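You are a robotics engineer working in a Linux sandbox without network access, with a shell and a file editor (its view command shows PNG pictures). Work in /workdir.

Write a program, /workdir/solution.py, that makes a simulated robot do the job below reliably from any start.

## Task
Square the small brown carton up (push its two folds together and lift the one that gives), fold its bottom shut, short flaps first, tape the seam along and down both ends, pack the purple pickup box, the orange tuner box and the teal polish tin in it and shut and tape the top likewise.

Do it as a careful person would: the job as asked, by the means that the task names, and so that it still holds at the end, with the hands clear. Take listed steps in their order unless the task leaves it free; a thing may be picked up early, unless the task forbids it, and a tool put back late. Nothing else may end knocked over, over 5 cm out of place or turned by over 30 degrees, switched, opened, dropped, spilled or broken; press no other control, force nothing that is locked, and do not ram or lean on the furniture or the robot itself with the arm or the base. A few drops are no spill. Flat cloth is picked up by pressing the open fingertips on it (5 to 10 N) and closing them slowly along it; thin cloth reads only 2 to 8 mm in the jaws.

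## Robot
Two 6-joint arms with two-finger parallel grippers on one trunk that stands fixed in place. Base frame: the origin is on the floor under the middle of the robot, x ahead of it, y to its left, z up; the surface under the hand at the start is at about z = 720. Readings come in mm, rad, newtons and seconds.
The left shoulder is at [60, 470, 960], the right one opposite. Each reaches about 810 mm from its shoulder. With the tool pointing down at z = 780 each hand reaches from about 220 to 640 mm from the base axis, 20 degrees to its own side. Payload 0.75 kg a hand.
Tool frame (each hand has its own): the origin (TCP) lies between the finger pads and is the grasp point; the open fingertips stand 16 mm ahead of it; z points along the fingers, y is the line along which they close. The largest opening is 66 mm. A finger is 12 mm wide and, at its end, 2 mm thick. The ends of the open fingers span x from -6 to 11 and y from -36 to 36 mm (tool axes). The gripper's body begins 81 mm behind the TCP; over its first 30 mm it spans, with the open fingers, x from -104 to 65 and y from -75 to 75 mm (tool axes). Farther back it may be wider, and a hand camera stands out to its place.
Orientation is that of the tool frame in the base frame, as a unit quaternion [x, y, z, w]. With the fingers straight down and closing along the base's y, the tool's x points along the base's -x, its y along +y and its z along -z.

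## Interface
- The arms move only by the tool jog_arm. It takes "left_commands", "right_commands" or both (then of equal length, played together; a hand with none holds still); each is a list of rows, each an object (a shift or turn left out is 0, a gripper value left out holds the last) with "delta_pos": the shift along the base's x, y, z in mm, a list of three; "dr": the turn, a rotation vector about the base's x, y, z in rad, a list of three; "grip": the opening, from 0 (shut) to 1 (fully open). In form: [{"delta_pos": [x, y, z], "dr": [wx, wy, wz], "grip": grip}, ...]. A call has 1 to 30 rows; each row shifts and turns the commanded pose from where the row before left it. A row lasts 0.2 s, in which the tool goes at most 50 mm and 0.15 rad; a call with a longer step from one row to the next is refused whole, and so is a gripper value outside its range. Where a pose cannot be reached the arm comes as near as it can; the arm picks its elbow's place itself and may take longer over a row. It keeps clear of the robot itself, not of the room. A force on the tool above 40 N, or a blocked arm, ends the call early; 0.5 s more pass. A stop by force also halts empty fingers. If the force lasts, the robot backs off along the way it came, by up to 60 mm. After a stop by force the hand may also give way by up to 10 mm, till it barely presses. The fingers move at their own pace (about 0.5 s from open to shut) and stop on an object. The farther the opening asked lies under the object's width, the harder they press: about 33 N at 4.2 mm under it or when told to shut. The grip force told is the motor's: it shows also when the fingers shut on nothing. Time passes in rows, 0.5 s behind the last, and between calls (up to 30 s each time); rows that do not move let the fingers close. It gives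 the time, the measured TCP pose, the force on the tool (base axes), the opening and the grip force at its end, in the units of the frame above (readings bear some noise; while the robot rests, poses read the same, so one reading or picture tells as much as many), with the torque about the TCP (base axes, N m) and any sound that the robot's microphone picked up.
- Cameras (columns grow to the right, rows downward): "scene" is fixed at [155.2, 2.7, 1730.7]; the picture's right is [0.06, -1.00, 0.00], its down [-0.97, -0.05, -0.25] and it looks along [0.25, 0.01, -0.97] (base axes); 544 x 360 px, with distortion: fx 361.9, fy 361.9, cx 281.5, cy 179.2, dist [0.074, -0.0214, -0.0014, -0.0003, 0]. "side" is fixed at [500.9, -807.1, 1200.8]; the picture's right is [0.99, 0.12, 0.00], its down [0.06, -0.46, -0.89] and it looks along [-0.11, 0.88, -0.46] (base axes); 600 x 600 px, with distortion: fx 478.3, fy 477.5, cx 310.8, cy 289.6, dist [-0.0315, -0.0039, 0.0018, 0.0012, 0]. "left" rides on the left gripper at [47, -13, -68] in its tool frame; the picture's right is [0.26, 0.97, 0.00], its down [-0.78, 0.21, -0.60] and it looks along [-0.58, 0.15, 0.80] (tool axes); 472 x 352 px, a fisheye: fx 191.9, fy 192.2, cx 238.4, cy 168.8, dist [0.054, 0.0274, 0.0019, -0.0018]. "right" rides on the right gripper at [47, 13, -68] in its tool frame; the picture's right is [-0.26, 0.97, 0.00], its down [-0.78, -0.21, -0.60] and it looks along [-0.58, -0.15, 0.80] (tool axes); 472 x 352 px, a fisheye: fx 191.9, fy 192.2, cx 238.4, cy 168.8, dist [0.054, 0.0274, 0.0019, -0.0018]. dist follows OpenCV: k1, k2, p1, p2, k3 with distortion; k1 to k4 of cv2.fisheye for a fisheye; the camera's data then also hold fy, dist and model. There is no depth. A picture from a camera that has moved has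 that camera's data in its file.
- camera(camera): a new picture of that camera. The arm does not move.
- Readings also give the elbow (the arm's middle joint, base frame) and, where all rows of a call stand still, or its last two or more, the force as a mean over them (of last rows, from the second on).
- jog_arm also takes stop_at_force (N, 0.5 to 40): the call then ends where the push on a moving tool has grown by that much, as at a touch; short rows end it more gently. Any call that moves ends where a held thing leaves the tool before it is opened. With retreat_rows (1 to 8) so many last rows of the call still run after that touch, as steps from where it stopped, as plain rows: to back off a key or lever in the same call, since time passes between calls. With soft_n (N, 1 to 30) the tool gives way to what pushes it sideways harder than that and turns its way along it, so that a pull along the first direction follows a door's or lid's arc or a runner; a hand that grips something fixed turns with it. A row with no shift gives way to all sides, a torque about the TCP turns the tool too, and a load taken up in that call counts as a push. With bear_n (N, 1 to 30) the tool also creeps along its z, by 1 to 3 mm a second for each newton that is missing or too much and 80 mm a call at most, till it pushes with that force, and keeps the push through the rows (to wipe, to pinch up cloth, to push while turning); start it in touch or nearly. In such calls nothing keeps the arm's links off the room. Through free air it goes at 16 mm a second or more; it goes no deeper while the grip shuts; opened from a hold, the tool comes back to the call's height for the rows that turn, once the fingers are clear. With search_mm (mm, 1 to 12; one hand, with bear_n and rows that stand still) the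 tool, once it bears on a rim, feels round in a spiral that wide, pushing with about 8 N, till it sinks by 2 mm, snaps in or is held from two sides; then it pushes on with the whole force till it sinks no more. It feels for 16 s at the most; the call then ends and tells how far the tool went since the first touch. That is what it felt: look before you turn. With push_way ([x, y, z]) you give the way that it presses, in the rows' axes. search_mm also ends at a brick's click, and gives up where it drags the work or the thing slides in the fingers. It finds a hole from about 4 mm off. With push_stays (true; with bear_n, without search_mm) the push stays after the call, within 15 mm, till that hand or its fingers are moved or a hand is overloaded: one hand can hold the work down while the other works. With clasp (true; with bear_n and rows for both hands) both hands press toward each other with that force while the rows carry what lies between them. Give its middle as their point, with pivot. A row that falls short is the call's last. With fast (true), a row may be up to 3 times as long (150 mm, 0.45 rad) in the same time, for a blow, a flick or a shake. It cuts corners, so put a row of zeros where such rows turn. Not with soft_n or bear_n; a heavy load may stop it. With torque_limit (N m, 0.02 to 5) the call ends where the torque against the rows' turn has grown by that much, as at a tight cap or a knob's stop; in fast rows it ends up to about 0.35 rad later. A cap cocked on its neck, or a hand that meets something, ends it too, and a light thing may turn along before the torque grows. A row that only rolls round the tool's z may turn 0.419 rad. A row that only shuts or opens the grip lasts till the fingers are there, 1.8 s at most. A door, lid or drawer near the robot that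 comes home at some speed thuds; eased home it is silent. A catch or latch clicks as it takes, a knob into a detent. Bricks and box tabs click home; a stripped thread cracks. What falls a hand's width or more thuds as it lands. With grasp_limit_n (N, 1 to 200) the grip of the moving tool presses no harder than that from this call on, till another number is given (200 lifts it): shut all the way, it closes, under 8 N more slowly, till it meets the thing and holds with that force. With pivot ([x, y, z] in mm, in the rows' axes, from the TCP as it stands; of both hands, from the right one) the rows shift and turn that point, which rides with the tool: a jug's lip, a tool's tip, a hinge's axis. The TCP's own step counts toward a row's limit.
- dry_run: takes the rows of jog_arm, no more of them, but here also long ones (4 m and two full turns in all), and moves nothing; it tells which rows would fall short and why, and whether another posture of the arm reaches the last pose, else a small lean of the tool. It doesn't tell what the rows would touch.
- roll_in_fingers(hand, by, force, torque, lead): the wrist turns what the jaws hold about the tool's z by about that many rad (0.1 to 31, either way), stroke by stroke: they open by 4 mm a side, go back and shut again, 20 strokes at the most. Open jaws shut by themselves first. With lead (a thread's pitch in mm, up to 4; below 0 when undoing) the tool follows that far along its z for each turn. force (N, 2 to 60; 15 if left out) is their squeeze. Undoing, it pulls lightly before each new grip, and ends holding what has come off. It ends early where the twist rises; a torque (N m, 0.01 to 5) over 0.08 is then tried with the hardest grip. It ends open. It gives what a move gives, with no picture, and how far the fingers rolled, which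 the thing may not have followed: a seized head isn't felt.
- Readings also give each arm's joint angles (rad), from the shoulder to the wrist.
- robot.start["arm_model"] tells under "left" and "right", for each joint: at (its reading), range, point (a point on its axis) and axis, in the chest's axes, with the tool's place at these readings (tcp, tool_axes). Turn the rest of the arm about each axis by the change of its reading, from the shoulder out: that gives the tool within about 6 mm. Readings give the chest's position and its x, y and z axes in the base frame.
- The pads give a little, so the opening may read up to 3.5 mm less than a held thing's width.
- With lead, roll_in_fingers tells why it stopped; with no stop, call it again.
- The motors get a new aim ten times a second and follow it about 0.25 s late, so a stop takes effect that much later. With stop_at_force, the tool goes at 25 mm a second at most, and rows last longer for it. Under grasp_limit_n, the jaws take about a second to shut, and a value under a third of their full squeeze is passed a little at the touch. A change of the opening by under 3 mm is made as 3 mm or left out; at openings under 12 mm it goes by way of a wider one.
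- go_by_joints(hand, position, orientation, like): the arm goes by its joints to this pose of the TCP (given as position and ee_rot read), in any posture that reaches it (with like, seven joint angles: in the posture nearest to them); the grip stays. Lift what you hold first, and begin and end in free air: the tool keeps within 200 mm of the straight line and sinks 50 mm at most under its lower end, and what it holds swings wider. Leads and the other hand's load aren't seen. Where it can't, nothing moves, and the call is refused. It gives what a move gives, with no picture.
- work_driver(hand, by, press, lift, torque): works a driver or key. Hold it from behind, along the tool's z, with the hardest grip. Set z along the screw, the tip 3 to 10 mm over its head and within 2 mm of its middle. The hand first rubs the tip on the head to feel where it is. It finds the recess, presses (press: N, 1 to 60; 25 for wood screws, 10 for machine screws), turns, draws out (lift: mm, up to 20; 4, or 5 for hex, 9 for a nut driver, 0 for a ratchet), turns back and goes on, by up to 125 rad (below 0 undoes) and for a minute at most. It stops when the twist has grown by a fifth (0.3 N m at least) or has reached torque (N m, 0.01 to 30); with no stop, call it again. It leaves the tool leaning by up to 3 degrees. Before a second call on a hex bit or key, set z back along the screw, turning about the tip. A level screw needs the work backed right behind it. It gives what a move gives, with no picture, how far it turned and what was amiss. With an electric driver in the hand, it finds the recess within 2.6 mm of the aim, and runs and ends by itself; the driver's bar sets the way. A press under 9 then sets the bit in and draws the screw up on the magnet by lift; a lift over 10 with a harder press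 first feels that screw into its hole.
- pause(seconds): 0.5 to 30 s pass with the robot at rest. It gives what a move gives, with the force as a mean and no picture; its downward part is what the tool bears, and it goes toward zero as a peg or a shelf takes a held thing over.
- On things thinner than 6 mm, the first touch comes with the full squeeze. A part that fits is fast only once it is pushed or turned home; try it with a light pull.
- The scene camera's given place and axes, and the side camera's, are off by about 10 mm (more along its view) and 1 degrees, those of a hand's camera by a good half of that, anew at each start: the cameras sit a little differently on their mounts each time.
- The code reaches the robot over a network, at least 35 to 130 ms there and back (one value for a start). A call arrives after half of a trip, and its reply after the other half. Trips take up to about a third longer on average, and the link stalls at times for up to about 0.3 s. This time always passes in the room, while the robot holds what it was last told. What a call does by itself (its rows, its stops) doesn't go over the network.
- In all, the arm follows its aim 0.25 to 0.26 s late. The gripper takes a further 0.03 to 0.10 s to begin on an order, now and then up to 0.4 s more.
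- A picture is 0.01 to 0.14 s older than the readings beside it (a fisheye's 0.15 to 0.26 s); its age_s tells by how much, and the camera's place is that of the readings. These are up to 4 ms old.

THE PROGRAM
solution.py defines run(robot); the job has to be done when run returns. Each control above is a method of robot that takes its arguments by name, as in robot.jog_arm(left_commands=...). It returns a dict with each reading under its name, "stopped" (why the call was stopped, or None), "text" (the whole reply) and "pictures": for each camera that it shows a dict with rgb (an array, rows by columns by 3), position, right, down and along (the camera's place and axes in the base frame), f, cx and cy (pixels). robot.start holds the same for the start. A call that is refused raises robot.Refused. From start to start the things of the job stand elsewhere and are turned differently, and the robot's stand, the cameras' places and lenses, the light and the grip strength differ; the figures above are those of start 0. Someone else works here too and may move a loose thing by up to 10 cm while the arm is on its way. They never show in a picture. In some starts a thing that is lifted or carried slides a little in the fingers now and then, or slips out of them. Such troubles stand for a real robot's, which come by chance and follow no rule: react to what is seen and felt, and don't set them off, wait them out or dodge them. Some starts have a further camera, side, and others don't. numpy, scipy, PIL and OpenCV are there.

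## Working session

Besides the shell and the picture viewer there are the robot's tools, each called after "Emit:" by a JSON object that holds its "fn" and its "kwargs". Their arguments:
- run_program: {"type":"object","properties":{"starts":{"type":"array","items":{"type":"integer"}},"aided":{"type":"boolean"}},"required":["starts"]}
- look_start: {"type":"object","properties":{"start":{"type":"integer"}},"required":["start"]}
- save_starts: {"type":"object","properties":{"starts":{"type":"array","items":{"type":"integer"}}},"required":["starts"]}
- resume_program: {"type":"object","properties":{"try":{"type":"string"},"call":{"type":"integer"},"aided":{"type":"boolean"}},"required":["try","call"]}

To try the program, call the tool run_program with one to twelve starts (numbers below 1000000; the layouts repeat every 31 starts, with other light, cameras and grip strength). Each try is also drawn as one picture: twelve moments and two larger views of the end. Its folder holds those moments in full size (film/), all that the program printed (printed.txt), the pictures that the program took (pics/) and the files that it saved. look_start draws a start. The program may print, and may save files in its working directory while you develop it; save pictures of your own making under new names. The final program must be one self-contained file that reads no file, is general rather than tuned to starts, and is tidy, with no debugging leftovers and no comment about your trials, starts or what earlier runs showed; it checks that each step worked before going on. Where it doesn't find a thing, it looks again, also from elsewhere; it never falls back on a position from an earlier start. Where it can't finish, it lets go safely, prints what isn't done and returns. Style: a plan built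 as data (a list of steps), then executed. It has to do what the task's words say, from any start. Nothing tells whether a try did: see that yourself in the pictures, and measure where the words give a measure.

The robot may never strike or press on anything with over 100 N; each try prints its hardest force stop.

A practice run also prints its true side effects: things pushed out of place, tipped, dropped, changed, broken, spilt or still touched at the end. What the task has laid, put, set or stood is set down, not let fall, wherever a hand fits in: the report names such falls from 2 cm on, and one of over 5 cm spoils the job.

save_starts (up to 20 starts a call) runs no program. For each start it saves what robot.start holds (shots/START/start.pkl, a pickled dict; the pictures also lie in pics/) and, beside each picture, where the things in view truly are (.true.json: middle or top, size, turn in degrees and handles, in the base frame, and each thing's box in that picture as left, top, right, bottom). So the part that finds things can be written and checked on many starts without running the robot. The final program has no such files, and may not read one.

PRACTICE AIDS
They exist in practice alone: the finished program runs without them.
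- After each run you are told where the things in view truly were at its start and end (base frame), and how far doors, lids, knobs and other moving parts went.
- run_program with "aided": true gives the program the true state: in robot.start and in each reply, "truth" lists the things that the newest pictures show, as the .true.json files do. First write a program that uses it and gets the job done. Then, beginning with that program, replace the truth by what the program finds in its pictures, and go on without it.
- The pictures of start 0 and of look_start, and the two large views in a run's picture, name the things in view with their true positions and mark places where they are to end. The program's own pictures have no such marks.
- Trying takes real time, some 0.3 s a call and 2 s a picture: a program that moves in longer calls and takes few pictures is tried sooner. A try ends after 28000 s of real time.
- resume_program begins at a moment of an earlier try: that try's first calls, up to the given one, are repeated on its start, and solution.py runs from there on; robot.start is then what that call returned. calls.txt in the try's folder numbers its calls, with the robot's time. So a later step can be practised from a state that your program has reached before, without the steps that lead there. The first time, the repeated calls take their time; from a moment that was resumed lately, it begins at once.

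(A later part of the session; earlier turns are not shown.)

View /workdir/view/m.png

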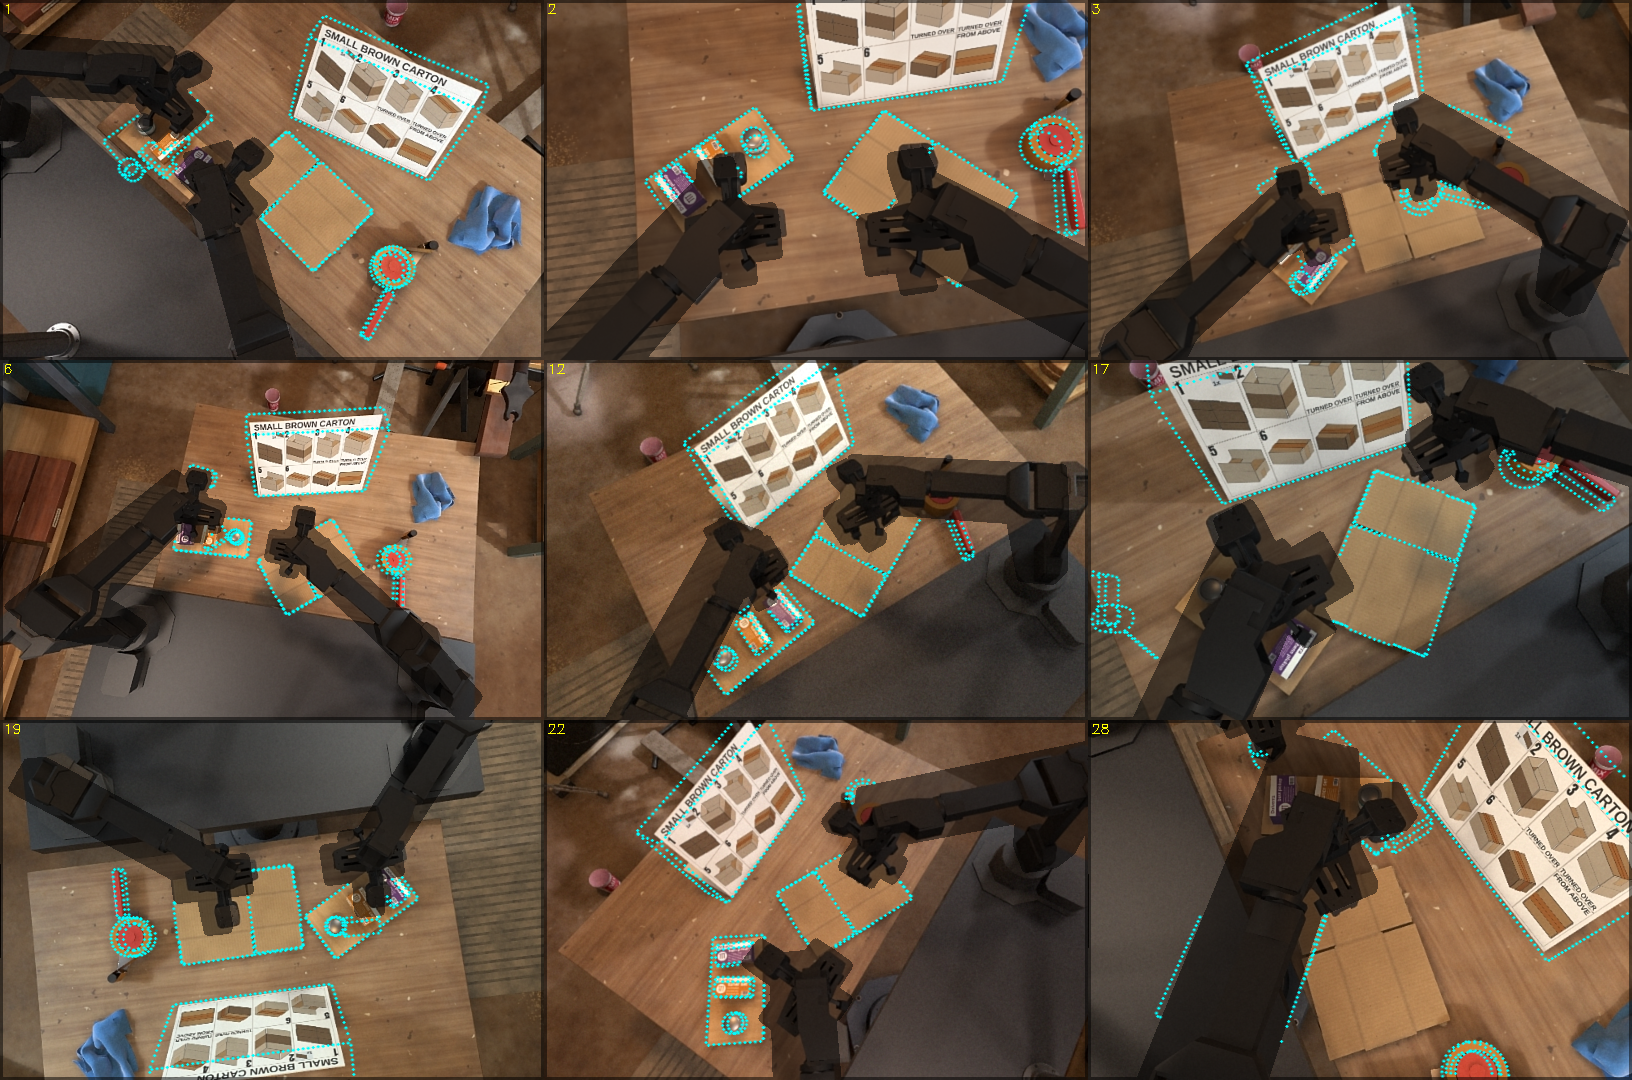

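```bash
cd /workdir; ls; wc -l src/* dev/*.py
```

```text
__pycache__
b.sh
build.sh
dev
pics
runs
shots
solution.py
src
start0
tools
view
   88 src/a_geometry.py
  297 src/b_arm.py
  247 src/c_vision.py
  146 src/d_things.py
  113 src/e_sight.py
   38 dev/aid.py
   34 dev/cam.py
   16 dev/e.py
  192 dev/lib.py
   11 dev/model.py
  225 dev/steps.py
 1407 total
```

```bash
cd /workdir; cat src/a_geometry.py src/b_arm.py
```

```text
import re
from dataclasses import dataclass, replace
from itertools import product

import cv2
import numpy as np
from scipy.spatial.transform import Rotation

# ---------------------------------------------------------------------------------------------------------------------
# Geometry. Lengths are in mm, forces in N, and angles in degrees except those of joints.
# ---------------------------------------------------------------------------------------------------------------------
X, Y, Z = np.eye(3)
TABLE = 720.0


def vec(*values):
    return np.array(values, float)


def norm(v):
    return np.linalg.norm(v, axis=-1)


def unit(v):
    return v / (norm(v)[..., None] + 1e-12)


def sind(angle):
    return np.sin(np.radians(angle))


def cosd(angle):
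    return np.cos(np.radians(angle))


def wrap(angle, full=360.0):
    return (angle + full / 2) % full - full / 2


def heading(angle):
    return vec(cosd(angle), sind(angle), 0)


def azimuth(v):
    return np.degrees(np.arctan2(v[1], v[0]))


def at_height(p, z):
    return vec(p[0], p[1], z)


def rotation(v):
    """The matrix of a rotation vector in degrees."""
    return cv2.Rodrigues(np.radians(np.asarray(v, float)))[0]


def turn(axis, angle):
    return rotation(unit(axis) * angle)


def turn_between(a, b):
    """The rotation vector, in degrees, that takes the axes a to the axes b."""
    return Rotation.from_matrix(b @ a.T).as_rotvec(degrees=True)


def aim(toward, tilt, roll=0):
    """Tool axes that point down, tilted toward an azimuth and then rolled about the fingers."""
    return turn(Z, toward) @ turn(Y, 180 - tilt) @ turn(Z, roll)


CORNERS = np.array(list(product((-1, 1), repeat=3)), float)
BOX_FACES = [[0, 1, 3, 2], [4, 5, 7, 6], [0, 1, 5, 4], [2, 3, 7, 6], [0, 2, 6, 4], [1, 3, 7, 5]]
BOX_EDGES = [(i, j) for i in range(8) for j in range(i) if i ^ j in (1, 2, 4)]


@dataclass
class Box:
    middle: np.ndarray
    axes: np.ndarray
    size: np.ndarray

    def corners(self):
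        return self.middle + CORNERS * self.size / 2 @ self.axes.T

    def distance(self, points):
        """From the surface to the points; below zero inside."""
        d = np.abs((points - self.middle) @ self.axes) - self.size / 2
        return norm(np.maximum(d, 0)) + np.minimum(d.max(axis=-1), 0)


# ---------------------------------------------------------------------------------------------------------------------
# The arms: kinematics, bulk and motion. Poses are true ones; the joints' zero errors are taken out on the way in and out.
# ---------------------------------------------------------------------------------------------------------------------
UPPER_ARM, FOREARM, WRIST, ELBOW_SET = 305.9, 300.0, 199.8, 0.1965
LOWEST, HIGHEST = vec(-3.0, -1.76, 0.09, -3.0, -1.78, -3.0), vec(3.0, 1.168, 3.05, 3.0, 2.145, 3.0)
STIFFNESS = vec(75, 265, 227, 40, 120, 11) * 1000
JAWS = 66.0
TIP, TIP_LOW, TIP_HIGH = vec(2.5, 0, 16), vec(9, 0, 16), vec(-4, 0, 16)
PLATE = Box(vec(-60, 0, 777), np.eye(3), vec(480, 1300, 114))


class Trouble(Exception):
    """A step went wrong in a way that a fresh attempt may mend."""


@dataclass
class Pose:
    """A pose of the tool, with the opening in mm and the force that it is to exert at a point of the tool."""
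    p: np.ndarray
    R: np.ndarray
    gap: float = None
    force: np.ndarray = None
    contact: np.ndarray = None

    @classmethod
    def touching(cls, point, R, contact=TIP, gap=None, force=None):
        return cls(point - R @ contact, R, gap, force, contact)

    def __add__(self, shift):
        return replace(self, p=self.p + shift)

    def point(self, local):
        return self.p + self.R @ local


def spin(axis, angles):
    """Matrices of turns, in radians, about the y axis (1) or the z axis (2)."""
    i, j = (axis + 1) % 3, (axis + 2) % 3
    m = np.zeros(np.shape(angles) + (3, 3))
    m[..., axis, axis], m[..., i, i], m[..., j, j] = 1, np.cos(angles), np.cos(angles)
    m[..., j, i], m[..., i, j] = np.sin(angles), -np.sin(angles)
    return m


def in_between(poses, step=25, angle=6):
    """Places and axes at short steps along straight moves through the poses."""
    places, axes = [poses[0].p], [poses[0].R]
    for a, b in zip(poses, poses[1:]):
        turned = turn_between(a.R, b.R)
        count = int(max(norm(b.p - a.p) / step, norm(turned) / angle)) + 1
        for share in np.arange(1, count + 1) / count:
            places.append(a.p + (b.p - a.p) * share)
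            axes.append(rotation(turned * share) @ a.R)
    return np.array(places), np.array(axes)


def gripper_parts(gap, side):
    """Corner points, in the tool's axes, of the fingers, the rail, the two cameras and the motor."""
    def block(xs, ys, zs):
        return list(product(xs, ys, zs))

    fingers = [sum((block((2.5 - w, 2.5 + w), (s * gap / 2, s * (gap / 2 + t)), [z])
                    for z, w, t in ((16, 6.5, 2), (-17, 17, 12), (-50, 28, 22), (-81, 28, 30))), []) for s in (1, -1)]
    mount = [(x, y, z) for x, z in ((-101, -96), (-63, -113), (-111, -117), (-73, -140), (-30, -140)) for y in (-22, 22)]
    return [np.array(part, float) for part in (
        *fingers, block((-35, 35), (-75, -25, 25, 75), (-81, -111)), mount,
        block((29, 65), (-13 * side - 18, -13 * side + 18), (-50, -86)), block((-32, 32), (-35, 35), (-125, -170)))]


class Hand:
    def __init__(self, name):
        self.name, self.side = name, 1 if name == 'left' else -1
        self.shoulder = vec(60, 470 * self.side, 960)
        self.zero_error, self.mount_error, self.slack = np.zeros(6), np.zeros(6), np.zeros(3)
        self.load = np.zeros((0, 3))
        self.reading = self.sent = self.at = self.joints = self.force = self.gap = None

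    def read(self, reply):
        def value(key):
            return np.array(reply[f'{self.name}_{key}'], float)

        self.reading = Pose(value('position'), Rotation.from_quat(value('ee_rot')).as_matrix())
        self.joints = value('joint angles')[[0, 1, 3, 4, 5, 6]] + self.zero_error
        self.force, self.gap = value('ft_force'), float(value('opening'))
        true, told = self.pose(self.joints), self.pose(self.joints - self.zero_error)
        self.at = Pose(self.reading.p + true.p - told.p, true.R @ told.R.T @ self.reading.R)

    def links(self, q):
        """Elbow, wrist, TCP and the axes of forearm, wrist and tool at the joint angles."""
        base = spin(2, -self.side * q[..., 0])
        elbow = self.shoulder + (base @ spin(1, q[..., 1] + ELBOW_SET))[..., 2] * UPPER_ARM
        forearm = base @ spin(1, q[..., 1] + q[..., 2])
        wrist, rolled = elbow + forearm[..., 2] * FOREARM, forearm @ spin(2, -self.side * q[..., 3])
        tool = rolled @ spin(1, q[..., 4]) @ spin(2, -self.side * q[..., 5])
        return elbow, wrist, wrist + tool[..., 2] * WRIST, forearm, rolled, tool

    def pose(self, q):
        links = self.links(q)
        return Pose(links[2], links[5])

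    def solve(self, places, axes, flipped):
        """Joint angles for a run of poses, with the wrist bent one way or the other, and the reach left over in mm."""
        w = places - axes[..., 2] * WRIST - self.shoulder
        toward, span = np.arctan2(w[:, 1], w[:, 0]), norm(w)
        bend = np.arccos(np.clip((span ** 2 - UPPER_ARM ** 2 - FOREARM ** 2) / (2 * UPPER_ARM * FOREARM), -1, 0.995))
        lift = np.arctan2(norm(w[:, :2]), w[:, 2]) - np.arctan2(FOREARM * np.sin(bend), UPPER_ARM + FOREARM * np.cos(bend))
        m = (spin(2, toward) @ spin(1, lift + bend)).transpose(0, 2, 1) @ axes
        s = -1 if flipped else 1
        q = np.column_stack([-self.side * toward, lift - ELBOW_SET, bend + ELBOW_SET,
                             -self.side * np.arctan2(s * m[:, 1, 2], s * m[:, 0, 2]),
                             s * np.arccos(np.clip(m[:, 2, 2], -1, 1)),
                             -self.side * np.arctan2(s * m[:, 2, 1], -s * m[:, 2, 0])])
        return np.unwrap(q, axis=0), 600 - span

    def joints_near(self, pose, near):
        options = [self.solve(pose.p[None], pose.R[None], flipped)[0][0] for flipped in (False, True)]
        return min((near + wrap(q - near, 2 * np.pi) for q in options), key=lambda q: np.abs(q - near).sum())

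    def track(self, poses, flipped):
        """The joint angles along the poses, and the least room that they leave to a joint's end or a wild swing."""
        q, spare = self.solve(*in_between(poses), flipped)
        told = q - self.zero_error
        jump = np.abs(np.diff(q, axis=0, prepend=q[:1])).max()
        return q, min((told - LOWEST).min(), (HIGHEST - told).min(), spare.min() / 100, 0.7 - jump)

    def bulk(self, q, gap=JAWS):
        """Points on the gripper, its load and the forearm for each row of joint angles, and how thick each is."""
        elbow, wrist, tcp, _, _, tool = self.links(q)
        local = np.concatenate(gripper_parts(gap, self.side) + [self.load])
        arm = [wrist + (elbow - wrist) * share for share in np.linspace(0, 1, 6)]
        points = np.concatenate([tcp[:, None] + local @ tool.transpose(0, 2, 1), np.stack(arm, 1)], 1)
        return points, np.r_[np.zeros(len(local)), np.full(6, 42)]

    def clearance(self, q, boxes, gap=JAWS):
        """How near the arm comes to any of the boxes, for each row of joint angles."""
        points, thick = self.bulk(q, gap)
        return np.min([(box.distance(points) - thick).min(1) for box in [PLATE, *boxes]], axis=0)

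    def boxes(self, q=None):
        """The gripper and forearm as obstacles for the other arm."""
        elbow, wrist, tcp, forearm, _, tool = self.links(self.joints if q is None else q)
        parts = gripper_parts(JAWS, self.side) + [self.load] * bool(len(self.load))
        return [Box(tcp + tool @ (part.max(0) + part.min(0)) / 2, tool, np.ptp(part, axis=0)) for part in parts] + [
            Box((elbow + wrist) / 2, forearm, vec(80, 80, FOREARM + 80))]

    def command(self, goal, near):
        """What to ask for so that the soft arm comes to rest at the goal and exerts its force; and the joint angles."""
        q = self.joints_near(goal + self.slack, near)
        give = np.zeros(6)
        if goal.force is not None:
            elbow, wrist, _, forearm, rolled, tool = self.links(q)
            axes = [-self.side * Z, forearm[:, 1], forearm[:, 1], -self.side * forearm[:, 2], rolled[:, 1],
                    -self.side * tool[:, 2]]
            point = goal.p if goal.contact is None else goal.point(goal.contact)
            levers = point - np.array([self.shoulder, self.shoulder, elbow, wrist, wrist, wrist])
            give = (np.cross(levers, goal.force) * axes).sum(1) / STIFFNESS
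        return replace(self.pose(q + give - self.zero_error), gap=goal.gap), q


class Rig:
    """Both arms. Moves take a dict from a hand to a pose or a list of poses."""

    def __init__(self, robot):
        self.robot, self.left, self.right = robot, Hand('left'), Hand('right')
        self.hands, self.reply, self.sounds = (self.left, self.right), robot.start, ''
        for hand in self.hands:
            hand.read(robot.start)
            hand.sent = hand.reading

    def other(self, hand):
        return self.right if hand is self.left else self.left

    def call(self, name, **arguments):
        reply = getattr(self.robot, name)(**arguments)
        if 'left_position' in reply:
            self.reply = reply
            for hand in self.hands:
                hand.read(reply)
        self.sounds += ' '.join(re.findall(r'heard: (.*)', reply['text']))
        return reply

    def wait(self, seconds):
        self.call('pause', seconds=seconds)

    def send(self, paths, speed=150, spin=35, **options):
        """Play commanded poses, the hands in step. True if a touch that was asked for ended the move."""
        rows = {hand: [hand.sent] for hand in paths}
        for i in range(max(map(len, paths.values()))):
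            legs = {hand: (rows[hand][-1], path[min(i, len(path) - 1)]) for hand, path in paths.items()}
            seconds = max(max(norm(b.p - a.p) / speed, norm(turn_between(a.R, b.R)) / spin) for a, b in legs.values())
            count = max(1, int(np.ceil(seconds / 0.2 - 0.01)))
            for hand, (a, b) in legs.items():
                rows[hand] += [Pose(a.p + (b.p - a.p) * share, rotation(turn_between(a.R, b.R) * share) @ a.R, b.gap)
                               for share in np.arange(1, count + 1) / count]
        for first in range(0, len(rows[next(iter(rows))]) - 1, 30):
            parts = {hand: poses[first:first + 31] for hand, poses in rows.items()}
            reply = self.call('jog_arm', **options, **{f'{hand.name}_commands': [
                {'delta_pos': (b.p - a.p).tolist(), 'dr': np.radians(turn_between(a.R, b.R)).tolist(),
                 **({} if b.gap is None else {'grip': float(np.clip(b.gap / JAWS, 0, 1))})}
                for a, b in zip(part, part[1:])] for hand, part in parts.items()})
            short = re.search(r'out of reach[^\n]*?row (\d+)', reply['text'])
            touched = re.search(r'row (\d+).*as was asked', reply['stopped'] or '')
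            for hand, part in parts.items():
                if touched:
                    a, b = part[int(touched[1]) - 1:][:2]
                    way = unit(b.p - a.p)
                    hand.sent = Pose(a.p + way * ((hand.reading.p - a.p) @ way), b.R)
                elif reply['stopped'] or f'{hand.name} hand out of reach' in reply['text']:
                    hand.sent = hand.reading
                else:
                    hand.sent = replace(part[int(short[1]) if short else -1], gap=None)
            if touched:
                return True
            if reply['stopped'] or short:
                raise Trouble(reply['stopped'] or 'a pose was out of reach')
        return False

    def move(self, goals, **options):
        paths = {}
        for hand, poses in goals.items():
            paths[hand], q = [], hand.joints
            for pose in poses if isinstance(poses, list) else [poses]:
                command, q = hand.command(pose, q)
                paths[hand].append(command)
        return self.send(paths, **options)

    def shift(self, shifts, **options):
        return self.send({hand: [hand.sent + by] for hand, by in shifts.items()}, **options)

    def grip(self, gaps, **options):
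        self.send({hand: [replace(hand.sent, gap=gap)] for hand, gap in gaps.items()}, **options)

    def settle(self, goals, within=2.0, rounds=3, **options):
        """Move through free air, then take up the sag and friction that the readings show."""
        self.move(goals, **options)
        ends = {hand: poses[-1] if isinstance(poses, list) else poses for hand, poses in goals.items()}
        for _ in range(rounds):
            off = {hand: end for hand, end in ends.items() if norm(end.p - hand.at.p) > within}
            if not off:
                break
            for hand, end in off.items():
                hand.slack = np.clip(hand.slack + end.p - hand.at.p, -25, 25)
            self.move(off, speed=60)

    def touch(self, hand, way, expected, beyond=12, force=3):
        """Feel along the way for something that should lie so far ahead. A stop well short of it is only friction."""
        start = hand.at.p
        for _ in range(3):
            left = expected + beyond - (hand.at.p - start) @ way
            if not self.shift({hand: way * (left + 6)}, speed=12, stop_at_force=force):
                return False
            if (hand.at.p - start) @ way > expected - 8:
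                break
            force += 1.5
        return True

    def routes(self, hand, goal, boxes):
        """Ways by the joints to the goal's joint angles, with the shoulder drawn back more or less, the best first."""
        boxes, found = [*boxes, *self.other(hand).boxes(), Box(vec(500, 0, TABLE - 50), np.eye(3), vec(2e3, 3e3, 100))], []
        for lifts in product((0, 0.14, 0.3, 0.5), repeat=2):
            stops = [q - vec(0, lift, 0, 0, 0, 0) for q, lift in zip((hand.joints, goal), lifts)]
            legs = [np.linspace(a, b, int(np.abs(b - a).max() / 0.09) + 2)
                    for a, b in zip([hand.joints, *stops], [*stops, goal])]
            room = hand.clearance(np.concatenate(legs), boxes)
            gone = np.cumsum(np.abs(np.diff(np.concatenate(legs), axis=0, prepend=[hand.joints])).max(1))
            wanted = np.minimum(np.minimum(room[0] - 4 + gone * 60, room[-1] - 4 + (gone[-1] - gone) * 60), 40)
            flips = stops[0][4] * stops[1][4] < 0
            fault = max(0, (wanted - room).max(), flips * (70 - hand.clearance(legs[1], boxes).min()) / 2)
            found.append((fault + 4 * sum(lifts), fault, flips, legs))
        return [route[1:] for route in sorted(found, key=lambda route: route[0])]

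    def swing(self, hand, goal, boxes, gap=None, speed=220):
        """Go through free air to the goal's joint angles."""
        hand.slack = np.zeros(3)
        for fault, flips, legs in self.routes(hand, goal, boxes)[:6]:
            if fault > 28:
                break
            told = [[replace(hand.pose(q - hand.zero_error), gap=gap) for q in leg[1:]] for leg in legs]
            if not flips:
                self.send({hand: sum(told, [])}, speed=speed, spin=40)
                return
            self.send({hand: told[0]}, speed=speed, spin=40)
            try:
                end = told[1][-1]
                reply = self.call('go_by_joints', hand=hand.name, position=end.p.tolist(),
                                  orientation=Rotation.from_matrix(end.R).as_quat().tolist(),
                                  like=np.insert(legs[1][-1] - hand.zero_error, 2, 0).tolist())
            except self.robot.Refused:
                continue
            hand.sent = hand.reading if reply['stopped'] else replace(end, gap=None)
            if reply['stopped']:
                raise Trouble(reply['stopped'])
            self.send({hand: told[2]}, speed=speed, spin=40)
            return
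        raise Trouble(f'the {hand.name} arm finds no free way')
```

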